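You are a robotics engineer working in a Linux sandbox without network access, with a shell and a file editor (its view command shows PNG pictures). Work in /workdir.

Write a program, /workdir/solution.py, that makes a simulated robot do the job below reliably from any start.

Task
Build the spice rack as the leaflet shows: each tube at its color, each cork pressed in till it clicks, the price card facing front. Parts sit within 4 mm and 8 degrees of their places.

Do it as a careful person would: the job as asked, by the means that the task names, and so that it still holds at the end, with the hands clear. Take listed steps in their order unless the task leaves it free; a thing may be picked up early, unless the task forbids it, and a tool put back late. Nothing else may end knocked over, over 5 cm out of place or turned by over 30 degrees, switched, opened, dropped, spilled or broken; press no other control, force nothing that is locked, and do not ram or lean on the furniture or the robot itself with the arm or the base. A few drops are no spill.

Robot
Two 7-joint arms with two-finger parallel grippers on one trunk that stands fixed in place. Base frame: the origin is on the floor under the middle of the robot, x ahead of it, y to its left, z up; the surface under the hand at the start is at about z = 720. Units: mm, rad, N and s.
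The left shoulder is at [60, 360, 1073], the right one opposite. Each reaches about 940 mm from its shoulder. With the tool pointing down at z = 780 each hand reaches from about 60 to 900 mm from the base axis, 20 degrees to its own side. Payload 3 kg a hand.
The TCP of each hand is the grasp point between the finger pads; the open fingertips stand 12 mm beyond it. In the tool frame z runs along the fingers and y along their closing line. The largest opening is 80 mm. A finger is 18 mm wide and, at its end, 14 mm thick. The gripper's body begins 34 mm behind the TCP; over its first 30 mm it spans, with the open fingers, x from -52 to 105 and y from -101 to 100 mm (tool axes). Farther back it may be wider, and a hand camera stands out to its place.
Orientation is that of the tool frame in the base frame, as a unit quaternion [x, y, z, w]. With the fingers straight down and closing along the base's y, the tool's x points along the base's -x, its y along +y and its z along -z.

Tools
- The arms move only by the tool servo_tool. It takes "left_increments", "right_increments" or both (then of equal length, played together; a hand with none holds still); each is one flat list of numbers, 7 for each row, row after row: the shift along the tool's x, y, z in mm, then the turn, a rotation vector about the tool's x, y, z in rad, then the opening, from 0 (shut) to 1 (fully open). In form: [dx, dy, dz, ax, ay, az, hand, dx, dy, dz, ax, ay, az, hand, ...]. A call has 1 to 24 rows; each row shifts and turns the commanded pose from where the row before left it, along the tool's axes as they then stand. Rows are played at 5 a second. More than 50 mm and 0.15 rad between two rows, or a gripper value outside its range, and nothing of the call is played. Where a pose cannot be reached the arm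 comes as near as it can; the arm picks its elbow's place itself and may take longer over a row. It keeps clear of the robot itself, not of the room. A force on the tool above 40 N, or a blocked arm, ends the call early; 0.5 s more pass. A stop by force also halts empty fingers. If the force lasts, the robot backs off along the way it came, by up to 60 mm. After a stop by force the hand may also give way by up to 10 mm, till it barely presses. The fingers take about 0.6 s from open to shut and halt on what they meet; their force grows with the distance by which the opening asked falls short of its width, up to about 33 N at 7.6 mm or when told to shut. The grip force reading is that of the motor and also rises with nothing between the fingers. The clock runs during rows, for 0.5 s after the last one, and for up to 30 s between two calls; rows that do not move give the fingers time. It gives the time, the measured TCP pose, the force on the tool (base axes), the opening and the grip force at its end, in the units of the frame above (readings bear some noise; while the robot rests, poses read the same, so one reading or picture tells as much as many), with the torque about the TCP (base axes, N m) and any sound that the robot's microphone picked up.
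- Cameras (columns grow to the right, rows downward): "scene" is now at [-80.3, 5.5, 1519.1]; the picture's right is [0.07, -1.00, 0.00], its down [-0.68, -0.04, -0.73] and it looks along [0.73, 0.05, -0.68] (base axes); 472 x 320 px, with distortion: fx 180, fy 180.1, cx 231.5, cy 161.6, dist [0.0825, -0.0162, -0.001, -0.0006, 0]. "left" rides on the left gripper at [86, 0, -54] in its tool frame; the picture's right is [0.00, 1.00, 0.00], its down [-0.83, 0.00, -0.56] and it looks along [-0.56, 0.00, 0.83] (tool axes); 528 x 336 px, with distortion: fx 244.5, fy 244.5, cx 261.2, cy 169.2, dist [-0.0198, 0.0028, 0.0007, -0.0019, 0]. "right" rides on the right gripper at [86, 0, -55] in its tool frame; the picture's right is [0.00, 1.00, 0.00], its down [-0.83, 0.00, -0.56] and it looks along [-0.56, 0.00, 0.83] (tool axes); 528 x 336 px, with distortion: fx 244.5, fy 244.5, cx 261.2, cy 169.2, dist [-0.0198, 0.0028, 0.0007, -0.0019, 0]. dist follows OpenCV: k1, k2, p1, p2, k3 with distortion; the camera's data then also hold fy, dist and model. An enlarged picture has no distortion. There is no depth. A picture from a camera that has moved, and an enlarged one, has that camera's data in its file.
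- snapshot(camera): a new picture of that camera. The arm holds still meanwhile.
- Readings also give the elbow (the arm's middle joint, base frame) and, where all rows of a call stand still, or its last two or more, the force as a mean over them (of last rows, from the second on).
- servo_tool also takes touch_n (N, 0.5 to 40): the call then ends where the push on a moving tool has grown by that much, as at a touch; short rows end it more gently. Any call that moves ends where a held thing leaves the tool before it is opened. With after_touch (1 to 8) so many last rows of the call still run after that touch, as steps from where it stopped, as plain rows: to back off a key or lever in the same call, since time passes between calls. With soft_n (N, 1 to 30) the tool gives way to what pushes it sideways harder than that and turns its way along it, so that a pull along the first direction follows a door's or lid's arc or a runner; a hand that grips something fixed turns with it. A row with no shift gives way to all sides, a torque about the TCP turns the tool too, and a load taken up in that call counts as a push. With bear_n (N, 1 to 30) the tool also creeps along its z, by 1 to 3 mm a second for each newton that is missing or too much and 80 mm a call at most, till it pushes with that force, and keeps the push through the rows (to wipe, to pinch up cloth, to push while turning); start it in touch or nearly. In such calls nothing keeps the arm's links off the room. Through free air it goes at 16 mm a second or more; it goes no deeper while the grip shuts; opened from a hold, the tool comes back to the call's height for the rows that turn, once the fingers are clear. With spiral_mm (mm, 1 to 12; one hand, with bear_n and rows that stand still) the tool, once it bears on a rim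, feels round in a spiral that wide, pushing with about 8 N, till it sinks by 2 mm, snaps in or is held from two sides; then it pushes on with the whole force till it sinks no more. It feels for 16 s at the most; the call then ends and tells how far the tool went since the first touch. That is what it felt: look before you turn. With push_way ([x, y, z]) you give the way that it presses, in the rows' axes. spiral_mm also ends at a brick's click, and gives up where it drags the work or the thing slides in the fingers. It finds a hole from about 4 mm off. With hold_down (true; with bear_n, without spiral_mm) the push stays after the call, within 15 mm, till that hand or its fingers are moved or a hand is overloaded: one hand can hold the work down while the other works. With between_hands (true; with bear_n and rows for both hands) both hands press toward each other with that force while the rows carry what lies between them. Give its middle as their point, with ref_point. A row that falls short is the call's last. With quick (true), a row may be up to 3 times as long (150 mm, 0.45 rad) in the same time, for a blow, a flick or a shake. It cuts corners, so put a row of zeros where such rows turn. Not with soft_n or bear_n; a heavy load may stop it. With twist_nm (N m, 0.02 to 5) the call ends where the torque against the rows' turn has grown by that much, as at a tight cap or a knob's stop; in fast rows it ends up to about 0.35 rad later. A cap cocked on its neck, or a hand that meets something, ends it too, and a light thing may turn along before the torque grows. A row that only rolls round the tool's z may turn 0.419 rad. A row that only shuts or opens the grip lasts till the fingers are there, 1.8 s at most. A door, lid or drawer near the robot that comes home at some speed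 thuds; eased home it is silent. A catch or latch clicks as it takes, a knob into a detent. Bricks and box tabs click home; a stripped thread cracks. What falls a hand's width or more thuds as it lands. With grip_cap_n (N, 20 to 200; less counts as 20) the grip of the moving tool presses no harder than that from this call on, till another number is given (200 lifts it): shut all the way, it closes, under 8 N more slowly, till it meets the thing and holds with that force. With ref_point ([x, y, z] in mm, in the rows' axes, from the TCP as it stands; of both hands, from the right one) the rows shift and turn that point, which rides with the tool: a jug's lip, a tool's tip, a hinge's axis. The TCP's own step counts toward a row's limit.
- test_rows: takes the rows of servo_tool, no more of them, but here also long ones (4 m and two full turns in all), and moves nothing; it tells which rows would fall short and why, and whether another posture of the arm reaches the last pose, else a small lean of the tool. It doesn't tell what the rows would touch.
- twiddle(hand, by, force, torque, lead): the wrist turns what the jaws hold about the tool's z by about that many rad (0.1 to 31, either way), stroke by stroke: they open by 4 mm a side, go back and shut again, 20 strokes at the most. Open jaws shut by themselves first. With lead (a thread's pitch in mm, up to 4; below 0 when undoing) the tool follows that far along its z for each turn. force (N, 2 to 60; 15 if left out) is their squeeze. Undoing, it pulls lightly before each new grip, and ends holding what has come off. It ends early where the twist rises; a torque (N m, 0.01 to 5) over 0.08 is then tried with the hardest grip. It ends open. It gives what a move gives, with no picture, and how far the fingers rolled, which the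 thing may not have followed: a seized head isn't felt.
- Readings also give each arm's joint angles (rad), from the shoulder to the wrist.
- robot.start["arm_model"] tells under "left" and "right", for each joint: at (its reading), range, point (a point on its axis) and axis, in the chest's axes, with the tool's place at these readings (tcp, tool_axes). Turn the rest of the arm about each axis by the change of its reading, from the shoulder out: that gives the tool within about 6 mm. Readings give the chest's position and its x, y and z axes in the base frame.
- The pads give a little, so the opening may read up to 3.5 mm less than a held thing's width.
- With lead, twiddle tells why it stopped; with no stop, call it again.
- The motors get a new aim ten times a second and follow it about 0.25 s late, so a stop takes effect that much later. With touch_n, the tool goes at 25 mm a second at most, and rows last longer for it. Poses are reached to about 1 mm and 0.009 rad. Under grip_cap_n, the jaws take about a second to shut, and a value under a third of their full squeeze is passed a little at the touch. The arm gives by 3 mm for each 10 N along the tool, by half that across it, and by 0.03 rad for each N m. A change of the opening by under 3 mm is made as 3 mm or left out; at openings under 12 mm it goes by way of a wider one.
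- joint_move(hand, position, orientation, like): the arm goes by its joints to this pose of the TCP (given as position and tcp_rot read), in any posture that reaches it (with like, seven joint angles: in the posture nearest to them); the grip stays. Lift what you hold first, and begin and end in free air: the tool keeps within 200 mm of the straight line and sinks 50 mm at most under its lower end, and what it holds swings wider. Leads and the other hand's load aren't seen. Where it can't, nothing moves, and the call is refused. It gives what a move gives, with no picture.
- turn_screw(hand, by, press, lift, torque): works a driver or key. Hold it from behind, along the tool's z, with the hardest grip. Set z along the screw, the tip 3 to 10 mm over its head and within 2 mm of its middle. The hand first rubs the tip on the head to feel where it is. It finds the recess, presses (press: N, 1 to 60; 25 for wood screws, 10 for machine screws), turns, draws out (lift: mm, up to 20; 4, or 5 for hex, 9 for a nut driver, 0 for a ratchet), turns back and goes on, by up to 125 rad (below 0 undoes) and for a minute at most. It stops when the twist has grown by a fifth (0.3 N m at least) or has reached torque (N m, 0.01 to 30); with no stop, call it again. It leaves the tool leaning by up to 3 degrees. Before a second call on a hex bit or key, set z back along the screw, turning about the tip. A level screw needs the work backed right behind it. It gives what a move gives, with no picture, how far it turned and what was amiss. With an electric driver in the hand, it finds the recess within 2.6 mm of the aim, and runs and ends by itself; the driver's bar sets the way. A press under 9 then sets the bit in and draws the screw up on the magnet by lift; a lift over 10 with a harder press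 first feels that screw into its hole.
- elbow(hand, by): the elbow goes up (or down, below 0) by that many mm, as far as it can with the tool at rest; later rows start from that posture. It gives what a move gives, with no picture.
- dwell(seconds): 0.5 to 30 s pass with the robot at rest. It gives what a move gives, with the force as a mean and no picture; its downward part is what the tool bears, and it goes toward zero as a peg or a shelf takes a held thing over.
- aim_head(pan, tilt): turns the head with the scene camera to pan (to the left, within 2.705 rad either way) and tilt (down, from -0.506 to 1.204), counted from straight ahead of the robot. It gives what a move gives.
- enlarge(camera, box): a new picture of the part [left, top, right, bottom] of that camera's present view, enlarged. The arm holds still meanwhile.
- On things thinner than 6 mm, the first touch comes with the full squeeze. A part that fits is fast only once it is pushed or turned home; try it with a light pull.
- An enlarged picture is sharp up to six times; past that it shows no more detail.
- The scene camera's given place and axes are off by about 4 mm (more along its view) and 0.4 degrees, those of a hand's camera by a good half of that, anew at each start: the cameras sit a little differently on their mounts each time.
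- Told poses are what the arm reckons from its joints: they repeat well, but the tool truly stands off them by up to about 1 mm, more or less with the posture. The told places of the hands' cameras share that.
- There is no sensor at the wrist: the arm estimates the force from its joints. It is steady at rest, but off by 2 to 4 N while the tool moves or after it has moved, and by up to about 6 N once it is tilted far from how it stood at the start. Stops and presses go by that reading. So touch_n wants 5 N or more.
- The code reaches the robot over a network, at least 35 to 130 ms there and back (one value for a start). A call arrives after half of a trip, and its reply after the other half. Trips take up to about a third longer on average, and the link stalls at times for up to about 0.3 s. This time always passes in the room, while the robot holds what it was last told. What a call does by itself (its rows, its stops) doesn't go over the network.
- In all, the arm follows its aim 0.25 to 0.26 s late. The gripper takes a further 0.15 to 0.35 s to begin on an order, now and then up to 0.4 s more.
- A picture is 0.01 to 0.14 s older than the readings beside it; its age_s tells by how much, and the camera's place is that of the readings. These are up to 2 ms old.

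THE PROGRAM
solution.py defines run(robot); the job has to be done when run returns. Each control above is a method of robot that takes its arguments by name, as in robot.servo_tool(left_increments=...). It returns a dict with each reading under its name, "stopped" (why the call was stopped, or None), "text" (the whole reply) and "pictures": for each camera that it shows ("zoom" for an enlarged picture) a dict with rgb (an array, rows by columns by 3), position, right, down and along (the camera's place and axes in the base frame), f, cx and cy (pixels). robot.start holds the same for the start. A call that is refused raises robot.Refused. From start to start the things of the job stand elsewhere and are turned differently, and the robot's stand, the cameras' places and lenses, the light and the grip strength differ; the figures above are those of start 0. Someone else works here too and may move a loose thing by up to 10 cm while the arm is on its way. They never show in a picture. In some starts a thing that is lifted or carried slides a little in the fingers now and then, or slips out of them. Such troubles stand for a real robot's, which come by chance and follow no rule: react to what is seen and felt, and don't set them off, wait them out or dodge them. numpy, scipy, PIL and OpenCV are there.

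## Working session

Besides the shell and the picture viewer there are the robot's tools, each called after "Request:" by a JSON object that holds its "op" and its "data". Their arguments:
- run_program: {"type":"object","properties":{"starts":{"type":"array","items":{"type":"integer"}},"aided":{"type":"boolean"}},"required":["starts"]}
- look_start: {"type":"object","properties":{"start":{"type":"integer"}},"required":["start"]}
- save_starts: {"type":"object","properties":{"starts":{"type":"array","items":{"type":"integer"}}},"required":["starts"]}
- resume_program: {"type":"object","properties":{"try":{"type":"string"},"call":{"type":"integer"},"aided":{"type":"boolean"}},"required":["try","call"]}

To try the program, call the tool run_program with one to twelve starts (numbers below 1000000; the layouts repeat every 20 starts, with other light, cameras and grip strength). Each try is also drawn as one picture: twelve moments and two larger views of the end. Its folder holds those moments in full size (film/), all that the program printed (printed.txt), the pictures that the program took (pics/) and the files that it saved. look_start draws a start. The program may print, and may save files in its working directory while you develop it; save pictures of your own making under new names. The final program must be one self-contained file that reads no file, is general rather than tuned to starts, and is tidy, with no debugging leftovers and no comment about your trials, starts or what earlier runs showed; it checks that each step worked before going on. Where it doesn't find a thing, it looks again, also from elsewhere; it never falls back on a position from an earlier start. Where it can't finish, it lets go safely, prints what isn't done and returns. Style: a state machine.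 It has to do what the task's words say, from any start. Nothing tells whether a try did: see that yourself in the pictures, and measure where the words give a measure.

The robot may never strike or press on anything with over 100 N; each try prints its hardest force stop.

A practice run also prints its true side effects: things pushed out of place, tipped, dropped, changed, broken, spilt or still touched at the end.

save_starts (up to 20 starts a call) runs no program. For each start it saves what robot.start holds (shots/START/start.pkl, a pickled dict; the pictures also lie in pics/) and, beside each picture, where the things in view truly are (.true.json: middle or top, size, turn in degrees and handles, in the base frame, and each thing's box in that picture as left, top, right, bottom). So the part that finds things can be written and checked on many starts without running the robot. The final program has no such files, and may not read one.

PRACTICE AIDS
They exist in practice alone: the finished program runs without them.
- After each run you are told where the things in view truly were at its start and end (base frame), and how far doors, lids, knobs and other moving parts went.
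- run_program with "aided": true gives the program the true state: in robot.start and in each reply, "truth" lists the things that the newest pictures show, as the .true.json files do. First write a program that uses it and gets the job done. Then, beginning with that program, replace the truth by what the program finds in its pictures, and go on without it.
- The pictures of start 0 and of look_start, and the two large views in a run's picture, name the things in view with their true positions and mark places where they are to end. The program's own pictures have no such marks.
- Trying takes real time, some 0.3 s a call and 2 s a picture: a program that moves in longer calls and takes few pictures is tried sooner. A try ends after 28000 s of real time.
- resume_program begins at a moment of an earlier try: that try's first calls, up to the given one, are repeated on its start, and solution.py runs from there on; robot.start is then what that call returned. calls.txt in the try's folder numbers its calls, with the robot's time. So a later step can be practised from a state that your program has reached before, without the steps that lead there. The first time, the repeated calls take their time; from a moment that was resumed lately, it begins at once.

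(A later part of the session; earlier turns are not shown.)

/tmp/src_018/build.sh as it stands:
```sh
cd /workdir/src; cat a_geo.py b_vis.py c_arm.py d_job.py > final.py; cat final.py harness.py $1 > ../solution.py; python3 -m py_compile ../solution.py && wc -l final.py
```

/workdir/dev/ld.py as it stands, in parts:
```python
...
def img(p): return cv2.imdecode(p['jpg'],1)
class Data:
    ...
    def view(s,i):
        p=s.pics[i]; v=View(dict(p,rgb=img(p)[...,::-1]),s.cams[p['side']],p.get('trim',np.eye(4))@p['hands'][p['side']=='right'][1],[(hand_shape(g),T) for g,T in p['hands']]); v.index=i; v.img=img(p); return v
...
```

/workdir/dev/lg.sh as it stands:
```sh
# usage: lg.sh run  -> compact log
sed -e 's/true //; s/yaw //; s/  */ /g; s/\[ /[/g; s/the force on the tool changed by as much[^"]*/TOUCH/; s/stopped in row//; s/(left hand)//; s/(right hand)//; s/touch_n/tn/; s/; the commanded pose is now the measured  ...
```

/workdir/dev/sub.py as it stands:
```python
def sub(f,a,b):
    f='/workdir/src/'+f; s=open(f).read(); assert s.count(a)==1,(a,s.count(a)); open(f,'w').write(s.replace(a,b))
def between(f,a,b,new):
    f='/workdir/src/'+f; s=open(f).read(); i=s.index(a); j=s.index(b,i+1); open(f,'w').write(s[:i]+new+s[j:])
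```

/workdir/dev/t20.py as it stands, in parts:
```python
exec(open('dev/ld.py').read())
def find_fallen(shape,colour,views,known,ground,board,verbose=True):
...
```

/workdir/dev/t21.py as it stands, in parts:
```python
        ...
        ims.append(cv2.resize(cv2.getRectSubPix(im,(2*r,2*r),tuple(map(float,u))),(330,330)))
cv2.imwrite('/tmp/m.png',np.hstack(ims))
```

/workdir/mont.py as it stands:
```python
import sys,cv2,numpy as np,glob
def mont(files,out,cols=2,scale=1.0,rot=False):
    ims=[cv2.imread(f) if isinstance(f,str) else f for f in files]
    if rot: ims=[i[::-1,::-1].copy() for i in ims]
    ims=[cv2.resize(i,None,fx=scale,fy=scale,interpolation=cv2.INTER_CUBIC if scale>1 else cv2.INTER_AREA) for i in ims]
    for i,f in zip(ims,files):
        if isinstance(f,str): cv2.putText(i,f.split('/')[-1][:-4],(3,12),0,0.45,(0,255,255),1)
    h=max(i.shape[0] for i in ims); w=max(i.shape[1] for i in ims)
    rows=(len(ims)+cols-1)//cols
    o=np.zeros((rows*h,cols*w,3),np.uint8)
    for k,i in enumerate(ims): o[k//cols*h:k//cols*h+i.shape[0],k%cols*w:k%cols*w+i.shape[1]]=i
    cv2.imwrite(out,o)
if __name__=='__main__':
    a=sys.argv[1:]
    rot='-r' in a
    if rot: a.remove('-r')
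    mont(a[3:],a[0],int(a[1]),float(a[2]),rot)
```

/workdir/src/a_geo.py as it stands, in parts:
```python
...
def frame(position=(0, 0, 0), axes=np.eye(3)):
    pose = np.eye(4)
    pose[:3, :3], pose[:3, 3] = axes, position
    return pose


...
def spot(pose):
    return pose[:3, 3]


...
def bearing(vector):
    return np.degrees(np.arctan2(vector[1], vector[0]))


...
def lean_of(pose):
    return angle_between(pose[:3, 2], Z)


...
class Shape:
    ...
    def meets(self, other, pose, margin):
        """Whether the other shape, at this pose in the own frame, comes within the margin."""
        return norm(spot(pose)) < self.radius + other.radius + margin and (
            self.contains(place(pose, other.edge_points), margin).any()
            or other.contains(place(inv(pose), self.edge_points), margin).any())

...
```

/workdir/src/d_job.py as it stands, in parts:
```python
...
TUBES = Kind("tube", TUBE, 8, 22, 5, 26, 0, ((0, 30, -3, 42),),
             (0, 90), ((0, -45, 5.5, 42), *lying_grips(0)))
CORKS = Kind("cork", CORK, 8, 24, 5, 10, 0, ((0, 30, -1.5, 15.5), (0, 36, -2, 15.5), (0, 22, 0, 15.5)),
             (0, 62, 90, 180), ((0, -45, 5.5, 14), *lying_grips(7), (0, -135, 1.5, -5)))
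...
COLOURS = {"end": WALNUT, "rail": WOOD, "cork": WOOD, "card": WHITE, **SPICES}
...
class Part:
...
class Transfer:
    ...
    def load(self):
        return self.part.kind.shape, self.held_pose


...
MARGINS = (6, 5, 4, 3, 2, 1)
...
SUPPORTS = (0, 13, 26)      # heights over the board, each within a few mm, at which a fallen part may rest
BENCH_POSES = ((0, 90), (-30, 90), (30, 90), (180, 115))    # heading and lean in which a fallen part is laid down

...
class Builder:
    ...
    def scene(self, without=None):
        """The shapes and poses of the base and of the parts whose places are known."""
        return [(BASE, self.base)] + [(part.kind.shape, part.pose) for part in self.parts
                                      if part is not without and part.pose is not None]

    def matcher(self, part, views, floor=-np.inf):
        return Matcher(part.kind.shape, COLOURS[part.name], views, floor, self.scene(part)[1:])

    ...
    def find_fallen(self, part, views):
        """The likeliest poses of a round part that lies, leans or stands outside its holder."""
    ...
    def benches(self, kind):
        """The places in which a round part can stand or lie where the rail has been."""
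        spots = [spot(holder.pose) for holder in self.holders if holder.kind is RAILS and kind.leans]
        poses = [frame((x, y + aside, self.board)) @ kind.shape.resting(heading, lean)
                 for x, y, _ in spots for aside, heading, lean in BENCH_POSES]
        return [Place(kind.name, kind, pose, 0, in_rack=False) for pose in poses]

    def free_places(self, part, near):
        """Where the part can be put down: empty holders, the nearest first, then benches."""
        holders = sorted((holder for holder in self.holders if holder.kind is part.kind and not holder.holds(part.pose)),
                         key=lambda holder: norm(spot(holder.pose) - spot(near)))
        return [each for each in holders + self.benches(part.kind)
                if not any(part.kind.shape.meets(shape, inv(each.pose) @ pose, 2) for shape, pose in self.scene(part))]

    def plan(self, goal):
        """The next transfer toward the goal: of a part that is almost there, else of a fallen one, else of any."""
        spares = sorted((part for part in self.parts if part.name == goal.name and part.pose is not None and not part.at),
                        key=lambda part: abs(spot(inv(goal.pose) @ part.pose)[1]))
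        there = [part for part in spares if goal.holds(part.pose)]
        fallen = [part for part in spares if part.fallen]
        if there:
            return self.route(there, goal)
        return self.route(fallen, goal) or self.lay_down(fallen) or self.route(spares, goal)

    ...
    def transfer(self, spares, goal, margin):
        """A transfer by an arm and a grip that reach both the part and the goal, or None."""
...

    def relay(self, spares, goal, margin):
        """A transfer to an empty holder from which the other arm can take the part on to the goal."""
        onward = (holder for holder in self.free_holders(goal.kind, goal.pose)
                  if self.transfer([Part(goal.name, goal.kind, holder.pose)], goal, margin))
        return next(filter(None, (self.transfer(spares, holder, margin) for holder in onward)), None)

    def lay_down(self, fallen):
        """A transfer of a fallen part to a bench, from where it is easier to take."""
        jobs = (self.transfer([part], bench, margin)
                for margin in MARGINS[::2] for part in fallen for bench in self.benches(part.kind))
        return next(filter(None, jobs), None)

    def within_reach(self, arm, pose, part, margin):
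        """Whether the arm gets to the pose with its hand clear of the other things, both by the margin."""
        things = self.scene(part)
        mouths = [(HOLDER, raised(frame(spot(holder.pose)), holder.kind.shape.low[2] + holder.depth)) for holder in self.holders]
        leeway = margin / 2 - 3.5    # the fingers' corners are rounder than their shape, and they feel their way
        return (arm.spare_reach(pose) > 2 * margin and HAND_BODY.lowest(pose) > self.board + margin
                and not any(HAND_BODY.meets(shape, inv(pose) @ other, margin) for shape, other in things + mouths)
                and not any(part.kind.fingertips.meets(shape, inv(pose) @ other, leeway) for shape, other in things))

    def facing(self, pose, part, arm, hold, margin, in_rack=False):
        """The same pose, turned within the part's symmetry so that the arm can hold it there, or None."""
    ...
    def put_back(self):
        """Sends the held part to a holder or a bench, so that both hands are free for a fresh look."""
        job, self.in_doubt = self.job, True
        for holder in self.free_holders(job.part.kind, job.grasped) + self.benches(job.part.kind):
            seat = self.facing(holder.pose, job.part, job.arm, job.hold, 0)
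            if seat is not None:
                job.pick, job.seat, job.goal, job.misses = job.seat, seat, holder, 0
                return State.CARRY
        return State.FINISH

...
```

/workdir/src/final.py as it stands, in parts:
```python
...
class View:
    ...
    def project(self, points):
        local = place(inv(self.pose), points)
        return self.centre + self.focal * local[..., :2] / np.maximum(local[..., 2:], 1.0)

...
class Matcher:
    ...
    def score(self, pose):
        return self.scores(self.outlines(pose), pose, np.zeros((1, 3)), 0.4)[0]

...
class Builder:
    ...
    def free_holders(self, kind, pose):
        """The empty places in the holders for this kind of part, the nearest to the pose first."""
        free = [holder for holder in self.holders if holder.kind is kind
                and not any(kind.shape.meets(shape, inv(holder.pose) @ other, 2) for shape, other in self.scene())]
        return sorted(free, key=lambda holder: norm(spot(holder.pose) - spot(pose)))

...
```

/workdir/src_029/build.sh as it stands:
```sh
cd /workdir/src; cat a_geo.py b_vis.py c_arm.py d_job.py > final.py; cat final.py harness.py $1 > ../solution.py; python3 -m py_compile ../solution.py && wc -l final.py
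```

```bash
cd /workdir; cat > /tmp/a.py <<'EOF'
exec(open('dev/ld.py').read())
D=Data('033_start29'); ims=[]
for i in (4,8,1,2):
    v=D.view(i); im=v.img.copy()
    for y in range(-70,211,20):
        u=v.project(np.array([677,y,741.])); cv2.circle(im,tuple(u.round().astype(int).tolist()),2,(0,0,255),-1); cv2.putText(im,str(y),tuple((u+(-10,-6)).round().astype(int).tolist()),0,.3,(0,255,255),1)
    ims.append(cv2.resize(im,(792,504)))
cv2.imwrite('/tmp/m.png',np.vstack([np.hstack(ims[:2]),np.hstack(ims[2:])]))
EOF
python3 /tmp/a.py
```

```text
(no output)
```

View /tmp/m.png

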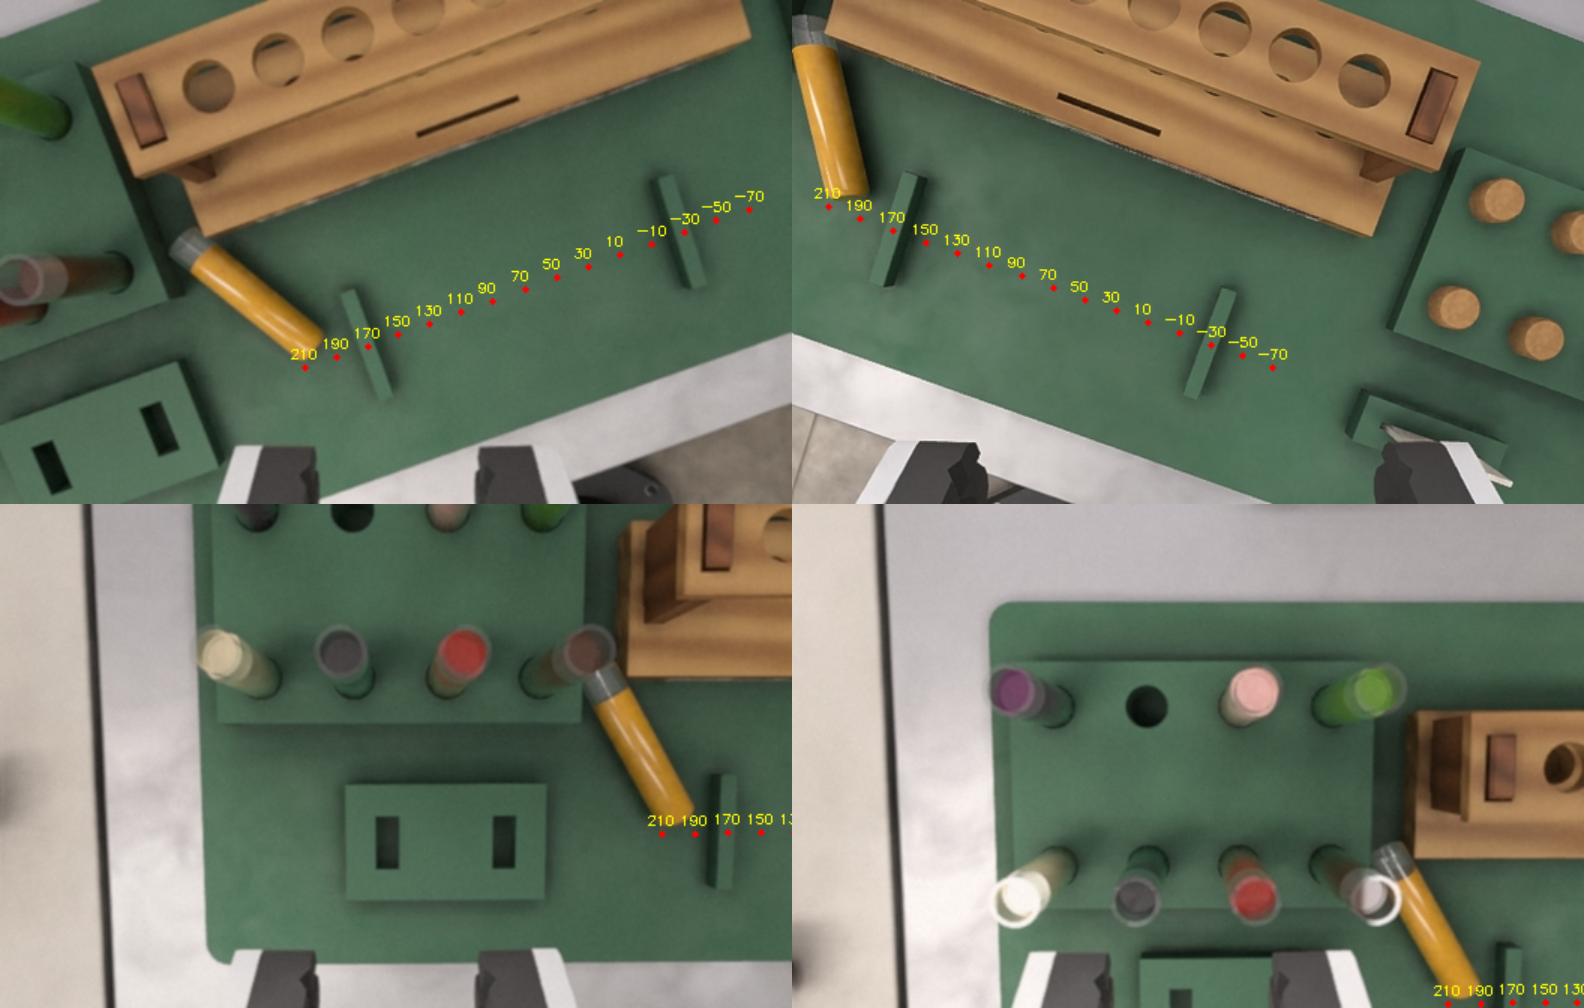

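```bash
cd /workdir; cat > /tmp/e.py <<'EOF'
exec(open('dev/sub.py').read())
between('d_job.py','    def free_places','    def plan','''    def free_places(self, kind, near):
        """Where this kind of part can be put down: empty holders, the nearest first, then benches."""
        holders = sorted((holder for holder in self.holders if holder.kind is kind),
                         key=lambda holder: norm(spot(holder.pose) - spot(near)))
        return [each for each in holders + self.benches(kind)
                if not any(kind.shape.meets(shape, inv(each.pose) @ pose, 2) for shape, pose in self.scene())]

''')
between('d_job.py','    def relay','    def within_reach','''    def relay(self, spares, goal, margin):
        """A transfer to a free place from which an arm can take the part on to the goal."""
        onward = (each for each in self.free_places(goal.kind, goal.pose)
                  if self.transfer([Part(goal.name, goal.kind, each.pose)], goal, margin))
        return next(filter(None, (self.transfer(spares, each, margin) for each in onward)), None)

    def lay_down(self, fallen, goal):
        """A transfer of a fallen part to any free bench, from where it is easier to take."""
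        benches = [each for each in self.free_places(goal.kind, goal.pose) if each not in self.holders]
        return next(filter(None, (self.transfer(fallen, bench, margin) for margin in MARGINS[::2] for bench in benches)), None)

''')
sub('d_job.py','self.lay_down(fallen) or','self.lay_down(fallen, goal) or')
sub('d_job.py','''        for holder in self.free_holders(job.part.kind, job.grasped) + self.benches(job.part.kind):
            seat = self.facing(holder.pose, job.part, job.arm, job.hold, 0)
            if seat is not None:
                job.pick, job.seat, job.goal, job.misses = job.seat, seat, holder, 0''','''        for goal in self.free_places(job.part.kind, job.grasped):
            seat = self.facing(goal.pose, job.part, job.arm, job.hold, 0)
            if seat is not None:
                job.pick, job.seat, job.goal, job.misses = job.seat, seat, goal, 0''')
sub('d_job.py','''BENCH_POSES = ((0, 90), (-30, 90), (30, 90), (180, 115))    # heading and lean in which a fallen part is laid down''',
'''# How a round part is put down where the rail has been: how far aside, its heading and its lean.
BENCH_POSES = ((50, 0, 0), (0, 0, 90), (0, -30, 90), (0, 30, 90), (-50, 0, 90), (-50, 180, 115))''')
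EOF
python3 /tmp/e.py; sh src/build.sh x_res.py; python3 dev/t6.py > /tmp/plan_new.txt;  diff <(cut -c1-130 /tmp/plan_old.txt | sed 's/ [0-9.]*s$//') <(cut -c1-130 /tmp/plan_new.txt| sed 's/ [0-9.]*s$//')
cat > dev/t23.py <<'EOF'
exec(open('dev/ld.py').read())
class R: pass
r=R(); r.start=pickle.load(open('shots/0/start.pkl','rb'))
def run(name,cases):
    D=Data(name); b=Builder(r); b.base=D.base; b.ground=np.array([(x, y, 0) for x in np.arange(610, 935, 4.) for y in np.arange(-375, 515, 4.)])
    for first,pn in cases:
        views=[D.view(i) for i in range(first,first+8)]
        f=next(f for f in D.fits if f['views']==list(range(first,first+8)) and f['shape'] in('TUBE','CORK') and f['others'] and f['others'][0][0]=='BASE' and f['colour']==COLOURS[pn])
        b.scene=lambda without=None:[(globals()[n],p) for n,p in f['others']]
        part=Part(pn,CORKS if pn=='cork' else TUBES); t=time.time()
        poses=b.find_fallen(part,views); m=b.matcher(part,views)
        res=sorted([(m.score(p),p) for p in poses],key=lambda x:-x[0])
        tr=[(t['centre'],t['yaw'],t['tilt']) for t in D.pics[first+7]['truth'] if pn in t['name']][:1]
        print(first,pn,tr,f"{time.time()-t:.0f}s",*[f"\n    {s:.2f} {spot(p)} lean {lean_of(p):.0f} head {bearing(p[:3,2]):.0f}" for s,p in res[:4]],flush=True)
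run('033_start29',[(1,'yellow'),(11,'yellow'),(23,'yellow'),(96,'green'),(111,'brown'),(126,'pink')])
run('032_start28',[(0,'cork'),(11,'cork'),(25,'cork')])
EOF
python3 dev/t23.py
```

```text
1435 final.py
1 yellow [([729.0, 226.0, 740.0], -59.0, 90)] 17s 
    0.62 [716.05 218.16 739.62] lean 91 head -150 
    0.61 [716.07 218.16 739.65] lean 91 head -150 
    0.61 [716.39 218.35 739.48] lean 92 head -150 
    0.56 [728.67 225.54 739.95] lean 89 head 30
11 yellow [([729.0, 226.0, 740.0], -59.0, 90)] 17s 
    0.52 [729.01 225.19 739.51] lean 89 head 30 
    0.49 [716.35 217.73 739.31] lean 91 head -150 
    0.48 [716.62 217.78 738.94] lean 92 head -149 
    0.47 [729.89 224.85 741.71] lean 85 head 29
23 yellow [([676.0, 71.0, 740.0], 90.0, 90)] 18s 
    0.65 [677.79  70.83 740.06] lean 90 head -180 
    0.65 [677.83  70.83 740.13] lean 90 head -180 
    0.54 [661.62  70.82 740.05] lean 91 head 180 
    0.53 [692.25  70.86 739.54] lean 91 head 0
96 green [([800.0, 251.0, 779.0], -85.0, 0)] 15s 
    0.48 [800.85 250.41 778.15] lean 0 head -116 
    0.46 [800.84 250.84 780.43] lean 1 head 104
111 brown [([808.0, 330.0, 805.0], -85.0, 0)] 13s 
    0.37 [809.19 330.7  804.08] lean 2 head -129
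126 pink [([783.0, 151.0, 797.0], -85.0, 0)] 21s 
    0.42 [783.6  151.83 796.38] lean 2 head -78 
    0.42 [783.92 150.37 797.14] lean 0 head 151 
    0.42 [783.85 150.36 796.97] lean 0 head 107 
    0.38 [783.2  153.67 798.62] lean 6 head -80
0 cork [([824.0, 191.0, 837.0], 64.0, 0)] 26s 
    0.63 [ 764.57 -146.33  754.44] lean 90 head 27 
    0.62 [ 764.53 -146.36  754.46] lean 90 head 27 
    0.62 [ 764.53 -146.36  754.51] lean 90 head 26 
    0.62 [ 764.52 -146.35  754.44] lean 90 head 26
11 cork [([824.0, 191.0, 837.0], 64.0, 0)] 25s 
    0.61 [674.75  69.66 741.6 ] lean 87 head -180 
    0.61 [674.7   69.65 741.47] lean 87 head -180 
    0.56 [673.96  69.65 741.64] lean 82 head -179 
    0.53 [673.5   69.63 742.21] lean 78 head -180
25 cork [([824.0, 191.0, 837.0], 64.0, 0)] 28s 
    0.58 [679.84  66.32 745.05] lean 88 head -178 
    0.57 [679.86  66.38 744.7 ] lean 88 head -178 
    0.56 [678.73  66.42 746.29] lean 77 head -179 
    0.52 [680.27  66.01 742.89] lean 21 head 170
```

```bash
cd /workdir; timeout 560 python3 dev/t22.py tube 14
```

```text
6 [795.76 456.57 766.  ] lean 90 head 342 ['l90B@10', 'l45H@10', 'l30R@10'] State.INSPECT 13s
7 [798.69 304.62 766.  ] lean 90 head 298 ['l90B@9', 'l45H@9', 'l30R@9'] State.INSPECT 8s
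5 [876.13 263.22 766.  ] lean 90 head 284 [] stuck 14s
6 [750.13 465.96 766.  ] lean 90 head 48 ['l90B@6', 'r45R@6'] State.INSPECT 3s
6 [739.63 436.   740.  ] lean 90 head 270 ['l45H@6', 'l30R@6'] State.INSPECT 2s
6 [757.35 490.29 740.  ] lean 90 head 353 ['l45H@6', 'l30R@6'] State.INSPECT 2s
8 [790.88 334.88 766.  ] lean 90 head 100 ['l70B@8', 'r45R@8'] State.INSPECT 3s
10 [864.48 452.61 766.  ] lean 90 head 42 ['l45H@10', 'l30R@10'] State.INSPECT 1s
6 [753.78 516.5  740.  ] lean 90 head 330 ['l90B@6', 'r45R@6'] State.INSPECT 2s
7 [790.21 271.01 766.  ] lean 90 head 165 ['l110B@9', 'l45H@9', 'l30R@9'] State.INSPECT 9s
5 [854.48 255.93 740.  ] lean 90 head 183 [] stuck 15s
3 [860.34 394.25 766.  ] lean 90 head 53 ['l45R@9'] State.INSPECT 15s
7 [798.19 300.23 766.  ] lean 90 head 69 ['l90B@7', 'r45R@7'] State.INSPECT 2s
9 [792.61 375.45 766.  ] lean 90 head 29 ['l45H@9', 'l30R@9'] State.INSPECT 1s
Counter({'State.INSPECT': 12, 'stuck': 2})
```

```bash
cd /workdir; echo '{"run":"030_start29","done":3,"until":5,"drops":[[3,[700,215,795],30,35],[4,[740,300,850],0,0]]}' > res.json
```

```text
(no output)
```

Request:
{"op": "resume_program", "data": {"try": "030_start29", "call": 190, "aided": true}}

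```text
start 29: the program ran to its end; ended at 751 s after 190 calls; force stops 0; side effects: none; picture: runs/034_start29/film.png
truly, at the start (base frame, mm): dark rack end middle [672.0, 305.0, 767.0], turned -90.0 degrees; dark rack end middle [672.0, 375.0, 767.0], turned -90.0 degrees; holed rack rail middle [677.0, 70.0, 745.0], turned -90.0 degrees; yellow turmeric tube middle [857.0, 393.0, 779.0], turned -90.0 degrees; red paprika tube middle [767.0, 341.0, 779.0], turned -90.0 degrees; green matcha tube middle [857.0, 289.0, 779.0], turned -90.0 degrees; cream garlic tube middle [767.0, 445.0, 779.0], turned -90.0 degrees; brown cacao tube middle [767.0, 289.0, 779.0], turned -90.0 degrees; pink rock salt tube middle [857.0, 341.0, 779.0], turned -90.0 degrees; black nigella tube middle [767.0, 393.0, 779.0], turned -90.0 degrees; purple beet tube middle [857.0, 445.0, 779.0], turned -90.0 degrees; spice price card middle [667.0, -175.0, 754.0], turned -90.0 degrees; cork stopper middle [747.0, -155.0, 744.0], turned 90.0 degrees; cork stopper middle [747.0, -207.0, 744.0], turned 90.0 degrees; cork stopper middle [747.0, -259.0, 744.0], turned 90.0 degrees; cork stopper middle [747.0, -311.0, 744.0], turned 90.0 degrees
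truly, at the end (base frame, mm): dark rack end middle [824.0, -81.0, 772.0], turned -90.0 degrees; dark rack end middle [824.0, 223.0, 772.0], turned -90.0 degrees; holed rack rail middle [824.0, 71.0, 801.0], turned -90.0 degrees; yellow turmeric tube middle [670.0, 75.0, 740.0], turned 90.0 degrees; red paprika tube middle [767.0, 341.0, 779.0], turned -90.0 degrees; green matcha tube middle [857.0, 289.0, 779.0], turned -90.0 degrees; cream garlic tube middle [767.0, 445.0, 779.0], turned -90.0 degrees; brown cacao tube middle [767.0, 289.0, 779.0], turned -90.0 degrees; pink rock salt tube middle [857.0, 341.0, 779.0], turned -90.0 degrees; black nigella tube middle [767.0, 393.0, 779.0], turned -90.0 degrees; purple beet tube middle [857.0, 445.0, 779.0], turned -90.0 degrees; spice price card middle [667.0, -175.0, 754.0], turned -90.0 degrees; cork stopper middle [747.0, -155.0, 744.0], turned 90.0 degrees; cork stopper middle [747.0, -207.0, 744.0], turned 90.0 degrees; cork stopper middle [747.0, -259.0, 744.0], turned 90.0 degrees; cork stopper middle [747.0, -311.0, 744.0], turned 90.0 degrees
align: lost
grasp: the fingers met something at the tube
insert: the left hand does not reach [672. 123. 826.]
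insert: the left hand does not reach [671. 123. 825.]
insert: the left hand does not reach [672. 121. 825.]
insert: the left hand does not reach [672. 124. 825.]
insert: the left hand does not reach [669. 122. 825.]
insert: the left hand does not reach [674. 122. 825.]
insert: the left hand does not reach [670. 126. 825.]
insert: the left hand does not reach [671. 118. 825.]
insert: the left hand does not reach [675. 126. 825.]
insert: the left hand does not reach [666. 123. 825.]
not done: yellow, red, green, cream, brown, pink, black, purple, cork, cork, cork, cork, cork, cork, cork, cork, card
```

```bash
cd /workdir; sh dev/lg.sh 034_start29 | grep -v "v\[[0-9]*, [0-9]*, [0-9]*" | grep -v "^ fit.*v\[[0-9]*\]\|RACK\|-> CHOOSE" | cut -c1-170
```

```text
== yellow left -> [824.3 189.3 784.6] from [857.3 392.9 778.7] grip 30 call 0 t343
 INJECT drop [700, 215, 795] 30 35
 STRAY yellow [716. 217.8 739.7] lean 90 head -150 [729.0, 226.0, 740.0] -60.0 tilt 90 err [-13. -8.2 -0.3]
== yellow left -> [677.3 120.6 778.6] from [716. 217.8 739.7] grip 45 call 38 t420
 fit15 TUBE v[9, 10] s=0.56/0.82 at [716. 217.8 740.3] d [0.6 -0. -0. ] [-0. 0.2 -0. ] [729.0, 226.0, 740.0] -60.0 tilt 90 err [-13. -8.2 0.3] 0.6s
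 #44 t458 l {'tn': 10} [679.6, 196.6, 755.9] F[0.1, 0.8, 1.5] gap 37.8 [" 10 : TOUCH"]
 TROUBLE grasp the fingers met something at the tube call 44
 STRAY yellow [728.5 224.8 740.2] lean 90 head 30 [729.0, 226.0, 740.0] -60.0 tilt 90 err [-0.5 -1.2 0.2]
== yellow left -> [669.8 70.6 739.6] from [728.5 224.8 740.2] grip 110 call 70 t520
 fit30 TUBE v[19, 20] s=0.58/0.97 at [728. 224.9 740.3] d [0.1 -0.3 -0.4] [0.2 -0.3 -0. ] [729.0, 226.0, 740.0] -60.0 tilt 90 err [-1. -1.1 0.3] 0.6s
 fit31 TUBE v[21, 22] s=0.47/0.83 at [669.8 70.8 764.6] d [0.3 0.2 -0.1] [-0. -0. 0.] [669.0, 71.0, 764.0] 90.0 tilt 90 err [0.8 -0.2 0.6] 0.4s
 fit32 TUBE v[21, 22] s=0.47/0.83 at [669.7 70.8 764.6] d [0.3 0.2 0. ] [-0. 0.3 0. ] [669.0, 71.0, 764.0] 90.0 tilt 90 err [0.7 -0.2 0.6] 0.3s
 hold [-2.2 0.2 5.3] pitch 110.0 -> INSERT
 insert -> RELEASE short 0.8 clicked False [670.0, 70.0, 740.0] 90.0 tilt 90 err [0. 0. 0.4]
 verify BAD
 STRAY yellow [670.9 75.6 740. ] lean 89 head -180 [669.0, 75.0, 740.0] 90.0 tilt 90 err [1.9 0.6 -0. ]
== yellow left -> [677.3 120.6 778.6] from [670.9 75.6 740. ] grip 45 call 111 t618
 fit47 TUBE v[31, 32] s=0.59/0.97 at [669.5 75.1 738.3] d [-1.7 -0.5 1.4] [0.1 1.4 0. ] [669.0, 75.0, 740.0] 90.0 tilt 90 err [0.5 0.1 -1.7] 0.8s
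 fit48 TUBE v[33, 34] s=0.67/0.99 at [675.1 121.7 804.4] d [1.3 0.2 -1.8] [-0. 0. 0.] [676.0, 121.0, 804.0] -55.0 tilt 2 err [-0.9 0.7 0.4] 0.5s
 fit49 TUBE v[33, 34] s=0.71/0.89 at [675.3 121.7 804.1] d [-0.2 0.2 -0.2] [-0. 2.8 0. ] [676.0, 121.0, 804.0] -55.0 tilt 2 err [-0.7 0.7 0.1] 0.4s
 hold [27.2 0.3 32.8] pitch 47.8 -> INSERT
 TROUBLE insert the left hand does not reach [672. 123. 826.] call 126
 recover -> CARRY call 126
 fit50 TUBE v[35, 36] s=0.71/0.86 at [677.3 120.4 804.2] d [-0.5 0. 0. ] [-0. -0. 0.] [678.0, 120.0, 804.0] -55.0 tilt 1 err [-0.7 0.4 0.2] 0.4s
 fit51 TUBE v[35, 36] s=0.71/0.86 at [677.4 120.4 804.1] d [-0.2 0. -0. ] [0. -0.4 -0. ] [678.0, 120.0, 804.0] -55.0 tilt 1 err [-0.6 0.4 0.1] 0.4s
 hold [26.7 0.3 32.9] pitch 47.8 -> INSERT
 TROUBLE insert the left hand does not reach [671. 123. 825.] call 132
 recover -> CARRY call 132
 fit52 TUBE v[37, 38] s=0.70/0.85 at [677.7 121. 803.8] d [0.1 0.1 -0.2] [-0. -0. 0.] [678.0, 121.0, 803.0] -55.0 tilt 1 err [-0.3 -0. 0.8] 0.4s
 fit53 TUBE v[37, 38] s=0.71/0.85 at [677.8 120.9 803.8] d [0.3 0.1 -0.4] [-0. -0.4 0. ] [678.0, 121.0, 803.0] -55.0 tilt 1 err [-0.2 -0.1 0.8] 0.4s
 hold [26.8 0.3 32.6] pitch 47.8 -> INSERT
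 TROUBLE insert the left hand does not reach [672. 121. 825.] call 138
 recover -> CARRY call 138
 fit54 TUBE v[39, 40] s=0.72/0.86 at [677.2 121.1 803.3] d [-0.3 -0. 0.4] [-0. -0. 0.] [677.0, 121.0, 803.0] -55.0 tilt 1 err [0.2 0.1 0.3] 0.4s
 fit55 TUBE v[39, 40] s=0.72/0.86 at [677.3 121.1 803.3] d [-0. -0. 0.3] [-0. -0.4 0. ] [677.0, 121.0, 803.0] -55.0 tilt 1 err [0.3 0.1 0.3] 0.4s
 hold [26.6 0.3 33. ] pitch 47.8 -> INSERT
 TROUBLE insert the left hand does not reach [672. 124. 825.] call 144
 recover -> CARRY call 144
 fit56 TUBE v[41, 42] s=0.69/0.88 at [677.2 120.7 803.6] d [0. -0. -0.3] [0. 0. -0.] [677.0, 120.0, 803.0] -55.0 tilt 0 err [0.2 0.7 0.6] 1.0s
 fit57 TUBE v[41, 42] s=0.70/0.85 at [677.3 120.7 803.4] d [0.4 -0. -0.3] [0. -0.4 -0. ] [677.0, 120.0, 803.0] -55.0 tilt 0 err [0.3 0.7 0.4] 0.6s
 hold [26.6 0.3 32.7] pitch 47.8 -> INSERT
 TROUBLE insert the left hand does not reach [669. 122. 825.] call 150
 recover -> CARRY call 150
 fit58 TUBE v[43, 44] s=0.72/0.85 at [676.6 120.5 804.1] d [0. 0. 0.] [-0. 0. 0.] [677.0, 120.0, 804.0] -55.0 tilt 0 err [-0.4 0.5 0.1] 0.6s
 fit59 TUBE v[43, 44] s=0.71/0.85 at [676.6 120.5 804. ] d [0.2 0.1 -0.1] [-0. -0.3 -0. ] [677.0, 120.0, 804.0] -55.0 tilt 0 err [-0.4 0.5 -0. ] 0.4s
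 hold [26.6 0.3 32.7] pitch 47.8 -> INSERT
 TROUBLE insert the left hand does not reach [674. 122. 825.] call 156
 recover -> CARRY call 156
 fit60 TUBE v[45, 46] s=0.71/0.85 at [677.6 120.8 803.6] d [0.2 -0.1 -0.1] [0. -0. -0.] [678.0, 120.0, 803.0] -55.0 tilt 0 err [-0.4 0.8 0.6] 0.6s
 fit61 TUBE v[45, 46] s=0.71/0.91 at [677.6 120.8 803.7] d [0.4 -0. -0.4] [0. -0.5 0. ] [678.0, 120.0, 803.0] -55.0 tilt 0 err [-0.4 0.8 0.7] 0.6s
 hold [26.8 0.3 32.6] pitch 47.8 -> INSERT
 TROUBLE insert the left hand does not reach [670. 126. 825.] call 162
 recover -> CARRY call 162
 fit62 TUBE v[47, 48] s=0.71/0.84 at [678.1 121.1 804. ] d [-0. 0.1 0.1] [-0. 0. -0.] [678.0, 121.0, 803.0] -55.0 tilt 1 err [0.1 0.1 1. ] 0.7s
 fit63 TUBE v[47, 48] s=0.72/0.84 at [678.1 121.1 804. ] d [0.1 0.1 0. ] [0. -0.3 -0. ] [678.0, 121.0, 803.0] -55.0 tilt 1 err [0.1 0.1 1. ] 0.6s
 hold [26.8 0.4 32.7] pitch 47.8 -> INSERT
 TROUBLE insert the left hand does not reach [671. 118. 825.] call 168
 recover -> CARRY call 168
 fit64 TUBE v[49, 50] s=0.71/0.86 at [677.4 120.9 804.1] d [-0.3 -0. -0.1] [-0. -0. 0.] [677.0, 120.0, 804.0] -55.0 tilt 1 err [0.4 0.9 0.1] 0.6s
 fit65 TUBE v[49, 50] s=0.72/0.86 at [677.5 120.9 804. ] d [-0.1 -0. -0.2] [-0. -0.3 0. ] [677.0, 120.0, 804.0] -55.0 tilt 1 err [0.5 0.9 -0. ] 0.5s
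 hold [26.5 0.4 32.6] pitch 47.8 -> INSERT
 TROUBLE insert the left hand does not reach [675. 126. 825.] call 174
 recover -> CARRY call 174
 fit66 TUBE v[51, 52] s=0.71/0.92 at [677.1 120.1 803.6] d [0.1 -0.1 -0.1] [0. -0. -0.] [677.0, 120.0, 803.0] -55.0 tilt 1 err [0.1 0.1 0.6] 0.5s
 fit67 TUBE v[51, 52] s=0.72/0.92 at [677.3 120.1 803.6] d [0.2 -0.1 -0.3] [0. -0.5 -0. ] [677.0, 120.0, 803.0] -55.0 tilt 1 err [0.3 0.1 0.6] 0.5s
 hold [26.6 0.3 32.5] pitch 47.8 -> INSERT
 TROUBLE insert the left hand does not reach [666. 123. 825.] call 180
 #184 t740 l {'tn': 7.0} [627.4, 75.4, 746.2] F[0.7, 0.7, 1.3] gap 21.1 [" 11 : TOUCH"]
end 750.9 calls 188
```

```bash
cd /workdir; grep -n "#12[4-6] " runs/034_start29/log.txt | cut -c1-400; python3 - <<'EOF'
import pickle
d=pickle.load(open('/workdir/runs/034_start29/data.pkl','rb'))
for j in d['joints']:
    if 112<=j[0]<=127: print(j)
s=pickle.load(open('/workdir/shots/0/start.pkl','rb')); print(s['arm_model']['left']['range'])
EOF
```

```text
81:    #125 t674 l {'touch_n': 12} [671.4, 121.8, 829.4] F[1.3, 0.9, -0.2] gap 21.1 []
82:    #126 t675 l {'touch_n': 12} [672.6, 122.2, 829.2] F[1.1, 1.2, -0.2] gap 21.1 []
(112, 'left', [1.491, 0.695, -0.848, 2.147, 1.208, -0.093, -3.461], [627.9, 74.6, 928.5], [140.9, 121.8, 1280.9])
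(113, 'left', [1.018, 0.831, -0.354, 2.1, 0.789, -0.421, -3.121], [628.3, 75.0, 801.1], [234.1, 132.1, 1229.1])
(116, 'left', [0.976, 0.878, -0.316, 2.075, 0.749, -0.428, -3.082], [627.0, 74.9, 775.3], [245.9, 131.9, 1214.9])
(117, 'left', [0.946, 0.953, -0.288, 2.032, 0.716, -0.461, -3.04], [627.2, 74.8, 745.9], [256.8, 128.0, 1191.8])
(118, 'left', [0.96, 0.956, -0.302, 2.028, 0.728, -0.449, -3.047], [627.5, 74.9, 746.2], [254.2, 124.9, 1191.0])
(119, 'left', [0.97, 0.937, -0.312, 2.04, 0.73, -0.438, -3.051], [627.1, 74.7, 753.2], [251.0, 125.9, 1197.0])
(120, 'left', [1.477, 0.654, -0.857, 2.203, 0.909, -0.087, -3.194], [627.5, 75.2, 928.4], [144.0, 132.0, 1291.0])
(121, 'left', [-0.187, 0.597, 0.792, 2.114, 0.986, -0.464, -1.143], [672.1, 122.6, 928.8], [292.0, 344.0, 1302.0])
(122, 'left', [-0.101, 0.771, 0.637, 2.133, 0.592, -0.571, -0.817], [671.4, 122.9, 846.6], [330.9, 338.1, 1253.2])
(125, 'left', [0.351, 0.716, 0.028, 2.175, 0.024, -0.571, -0.031], [671.4, 121.8, 829.4], [312.1, 265.0, 1257.1])
(126, 'left', [0.349, 0.717, 0.028, 2.171, 0.024, -0.569, -0.033], [672.6, 122.2, 829.2], [312.8, 266.0, 1257.1])
(127, 'left', [0.349, 0.696, 0.03, 2.182, 0.024, -0.559, -0.033], [672.9, 122.3, 836.5], [309.1, 267.0, 1262.0])
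[[-2.86234, 2.86234], [-1.72788, 1.72788], [-2.86234, 2.86234], [0.10472, 3.03687], [-2.86234, 2.86234], [-0.57596, 3.12414], [-3.64774, 2.07694]]
```

```bash
cd /workdir; python3 - <<'EOF'
import pickle
for r in ('030_start29','030_start31','032_start28'):
    d=pickle.load(open(f'/workdir/runs/{r}/data.pkl','rb'))
    print(r,[(j[0],j[1][0],j[2][5],[round(v) for v in j[3]]) for j in d['joints'] if j[2][5]<-0.42][:30])
EOF
```

```text
030_start29 [(33, 'l', -0.482, [662, 305, 837]), (35, 'l', -0.524, [663, 305, 813]), (36, 'l', -0.567, [663, 305, 782]), (37, 'l', -0.567, [663, 305, 782]), (38, 'l', -0.538, [662, 305, 802]), (39, 'l', -0.497, [662, 305, 825]), (45, 'l', -0.489, [663, 305, 826]), (46, 'l', -0.504, [663, 306, 820]), (49, 'l', -0.538, [663, 305, 799]), (50, 'l', -0.541, [661, 306, 799]), (51, 'l', -0.536, [663, 305, 800]), (52, 'l', -0.539, [662, 306, 799]), (53, 'l', -0.564, [662, 306, 783]), (54, 'l', -0.564, [662, 306, 783]), (55, 'l', -0.475, [662, 306, 837]), (79, 'l', -0.466, [662, 306, 838]), (81, 'l', -0.511, [661, 306, 812]), (82, 'l', -0.555, [662, 305, 783]), (83, 'l', -0.555, [662, 305, 783]), (84, 'l', -0.524, [662, 305, 803]), (85, 'l', -0.487, [662, 305, 826]), (674, 'r', -0.464, [665, -174, 894]), (675, 'r', -0.548, [664, -174, 824]), (677, 'r', -0.576, [664, -175, 798]), (678, 'r', -0.572, [664, -174, 768]), (679, 'r', -0.572, [664, -174, 768]), (680, 'r', -0.546, [664, -175, 792])]
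030_start31 [(31, 'l', -0.476, [661, 305, 837]), (33, 'l', -0.52, [662, 305, 812]), (34, 'l', -0.567, [662, 305, 782]), (35, 'l', -0.567, [662, 304, 782]), (36, 'l', -0.539, [661, 305, 802]), (37, 'l', -0.501, [661, 305, 825])]
032_start28 []
```

```bash
cd /workdir; cat > /tmp/e.py <<'EOF'
exec(open('dev/sub.py').read())
between('d_job.py','# How a round part is put down','\n\n\n','''# How a round part is put down where the rail has been: how far ahead and aside, its heading and its lean.
BENCH_POSES = ((40, -50, 0, 0), (0, 0, 0, 90), (0, 0, -30, 90), (0, 0, 30, 90), (0, 50, 0, 90), (0, 50, 180, 115))''')
sub('d_job.py','''frame((x, y + aside, self.board))''','''frame((x + ahead, y + aside, self.board))''')
sub('d_job.py','''for x, y, _ in spots for aside, heading''','''for x, y, _ in spots for ahead, aside, heading''')
EOF
python3 /tmp/e.py; sh src/build.sh x_res.py; echo '{"run":"030_start29","done":3,"until":5,"drops":[[3,[680,100,795],10,-35],[4,[738,300,850],0,0]]}' > res.json
```

```text
1435 final.py
```

Request:
{"op": "resume_program", "data": {"try": "030_start29", "call": 190, "aided": true}}

```text
start 29: the program ran to its end; ended at 1212 s after 337 calls; force stops 0; side effects: none; picture: runs/035_start29/film.png
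truly, at the start (base frame, mm): dark rack end middle [672.0, 305.0, 767.0], turned -90.0 degrees; dark rack end middle [672.0, 375.0, 767.0], turned -90.0 degrees; holed rack rail middle [677.0, 70.0, 745.0], turned -90.0 degrees; yellow turmeric tube middle [857.0, 393.0, 779.0], turned -90.0 degrees; red paprika tube middle [767.0, 341.0, 779.0], turned -90.0 degrees; green matcha tube middle [857.0, 289.0, 779.0], turned -90.0 degrees; cream garlic tube middle [767.0, 445.0, 779.0], turned -90.0 degrees; brown cacao tube middle [767.0, 289.0, 779.0], turned -90.0 degrees; pink rock salt tube middle [857.0, 341.0, 779.0], turned -90.0 degrees; black nigella tube middle [767.0, 393.0, 779.0], turned -90.0 degrees; purple beet tube middle [857.0, 445.0, 779.0], turned -90.0 degrees; spice price card middle [667.0, -175.0, 754.0], turned -90.0 degrees; cork stopper middle [747.0, -155.0, 744.0], turned 90.0 degrees; cork stopper middle [747.0, -207.0, 744.0], turned 90.0 degrees; cork stopper middle [747.0, -259.0, 744.0], turned 90.0 degrees; cork stopper middle [747.0, -311.0, 744.0], turned 90.0 degrees
truly, at the end (base frame, mm): dark rack end middle [824.0, -81.0, 772.0], turned -90.0 degrees; dark rack end middle [824.0, 223.0, 772.0], turned -90.0 degrees; holed rack rail middle [825.0, 71.0, 801.0], turned -90.0 degrees; yellow turmeric tube middle [824.0, 190.0, 785.0], turned -16.0 degrees; red paprika tube middle [824.0, 156.0, 785.0], turned 49.0 degrees; green matcha tube middle [857.0, 289.0, 779.0], turned -90.0 degrees; cream garlic tube middle [767.0, 445.0, 779.0], turned -90.0 degrees; brown cacao tube middle [767.0, 289.0, 779.0], turned -90.0 degrees; pink rock salt tube middle [857.0, 341.0, 779.0], turned -90.0 degrees; black nigella tube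 middle [767.0, 393.0, 779.0], turned -90.0 degrees; purple beet tube middle [857.0, 445.0, 779.0], turned -90.0 degrees; spice price card middle [667.0, -175.0, 754.0], turned -90.0 degrees; cork stopper middle [747.0, -155.0, 744.0], turned 90.0 degrees; cork stopper middle [747.0, -207.0, 744.0], turned 90.0 degrees; cork stopper middle [747.0, -259.0, 744.0], turned 90.0 degrees; cork stopper middle [747.0, -311.0, 744.0], turned 90.0 degrees
align: lost
align: lost
locate: the left hand does not reach [639. 301. 812.]
locate: the left hand does not reach [638. 301. 812.]
locate: the left hand does not reach [638. 301. 814.]
locate: the left hand does not reach [639. 301. 811.]
not done: green, cream, brown, pink, black, purple, cork, cork, cork, cork, cork, cork, cork, cork, card
```

```bash
cd /workdir; cat > dev/short.sh <<'EOF'
sh /workdir/dev/lg.sh $1 | grep -v "^ fit\|RACK\|-> CHOOSE" | cut -c1-150
EOF
sh dev/short.sh 035_start29; echo '{"run":"030_start29","done":11,"until":16,"drops":[[11,[780,40,890],0,0],[12,[770,-150,800],0,10],[13,[740,-60,890],40,20],[14,[790,-140,890],0,5],[15,[770,-200,800],90,170]]}' > res.json
```

```text
== yellow left -> [824.3 189.3 784.6] from [857.3 392.9 778.7] grip 30 call 0 t343
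 INJECT drop [680, 100, 795] 10 -35
 #20 UNWIND left [-0.061, -0.223, 0.124, 2.405, 0.033, 0.956, 0.044] None
 STRAY yellow [651. 94.7 740.7] lean 89 head -170 [649.0, 95.0, 740.0] -80.0 tilt 90 err [2. -0.3 0.7]
== yellow left -> [717.3 20.6 778.6] from [651. 94.7 740.7] grip 45 call 39 t423
 #45 UNWIND left [-0.026, -0.22, 0.087, 2.403, 0.028, 0.958, 0.045] None
 STRAY yellow [713.1 31.2 742.4] lean 89 head -151 [711.0, 30.0, 740.0] -60.0 tilt 90 err [2.1 1.2 2.4]
== yellow left -> [669.8 70.6 739.6] from [713.1 31.2 742.4] grip 45 call 68 t520
 hold [22.5 -0.1 30.8] pitch 45.0 -> INSERT
 insert -> RELEASE short 1.3 clicked False [674.0, 71.0, 740.0] -90.0 tilt 90 err [-4.1 -0.2 0.9]
 verify BAD
 STRAY yellow [674.7 73.7 740.4] lean 90 head -179 [673.0, 73.0, 740.0] -89.0 tilt 90 err [1.7 0.7 0.4]
== yellow left -> [717.3 20.6 778.6] from [674.7 73.7 740.4] grip 45 call 105 t612
 #115 UNWIND left [-0.061, -0.223, 0.124, 2.407, 0.031, 0.956, 0.038] None
 hold [24. 0.1 31.5] pitch 45.0 -> INSERT
 insert -> RELEASE short 2.5 clicked False [717.0, 21.0, 779.0] 10.0 tilt 0 err [0.4 0.1 2.1]
 verify OK
== yellow left -> [824.7 189.1 784.6] from [717.8 21. 778. ] grip 30 call 128 t676
 hold [-18.2 0.4 37. ] pitch 30.0 -> INSERT
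 #145 t707 l {'tn': 7.0} [822.8, 192.1, 826.0] F[0.8, 0.3, 1.8] gap 21.1 [" 3 : TOUCH"]
 insert -> RELEASE short 0.3 clicked False [824.0, 190.0, 785.0] -17.0 tilt 0 err [0.3 -0.4 -0.1]
 verify OK
== red left -> [824.6 155.1 784.6] from [767.3 341.4 778.7] grip 30 call 149 t710
 INJECT drop [738, 300, 850] 0 0
 STRAY red [680.8 300.3 752.1] lean 91 head 178 [679.0, 300.0, 753.0] -91.0 tilt 90 err [1.8 0.3 -0.9]
== red left -> [767.1 340.8 778.7] from [680.8 300.3 752.1] grip 45 call 185 t781
 TROUBLE locate the left hand does not reach [639. 301. 812.] call 188
 STRAY red [680.4 300.1 751.5] lean 90 head 179 [679.0, 300.0, 753.0] -91.0 tilt 90 err [1.4 0.1 -1.5]
== red left -> [767.1 340.8 778.7] from [680.4 300.1 751.5] grip 45 call 209 t859
 TROUBLE locate the left hand does not reach [638. 301. 812.] call 212
 STRAY red [679.6 300.4 752.7] lean 90 head 179 [679.0, 300.0, 753.0] -91.0 tilt 90 err [0.6 0.4 -0.3]
== red left -> [767.1 340.8 778.7] from [679.6 300.4 752.7] grip 45 call 238 t951
 TROUBLE locate the left hand does not reach [638. 301. 814.] call 241
 STRAY red [680.6 300.3 751.4] lean 91 head 179 [679.0, 300.0, 753.0] -91.0 tilt 90 err [1.6 0.3 -1.6]
== red left -> [767.1 340.8 778.7] from [680.6 300.3 751.4] grip 45 call 263 t1025
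 TROUBLE locate the left hand does not reach [639. 301. 811.] call 266
 STRAY red [680. 300.3 751.9] lean 91 head 179 [679.0, 300.0, 753.0] -91.0 tilt 90 err [1. 0.3 -1.1]
== red left -> [767.1 340.8 778.7] from [680. 300.3 751.9] grip 45 call 287 t1103
 #297 UNWIND left [-0.024, -0.222, 0.087, 2.405, 0.026, 0.96, 0.045] None
 hold [25.9 -0. 32.1] pitch 45.0 -> INSERT
 insert -> RELEASE short 1.4 clicked False [768.0, 340.0, 779.0] 100.0 tilt 2 err [-0.6 0.5 1.1]
 verify OK
== red left -> [824.3 155.3 784.6] from [765.2 341.4 778.4] grip 30 call 307 t1164
 hold [-18.5 0.5 38.2] pitch 30.0 -> INSERT
 #328 t1200 l {'tn': 7.0} [822.3, 158.9, 825.8] F[1.2, -0.5, 2.0] gap 21.0 [" 3 : TOUCH"]
 insert -> RELEASE short -1.1 clicked False [824.0, 156.0, 785.0] 49.0 tilt 0 err [-0.1 0.2 -1.5]
 verify OK
end 1212.5 calls 335
```

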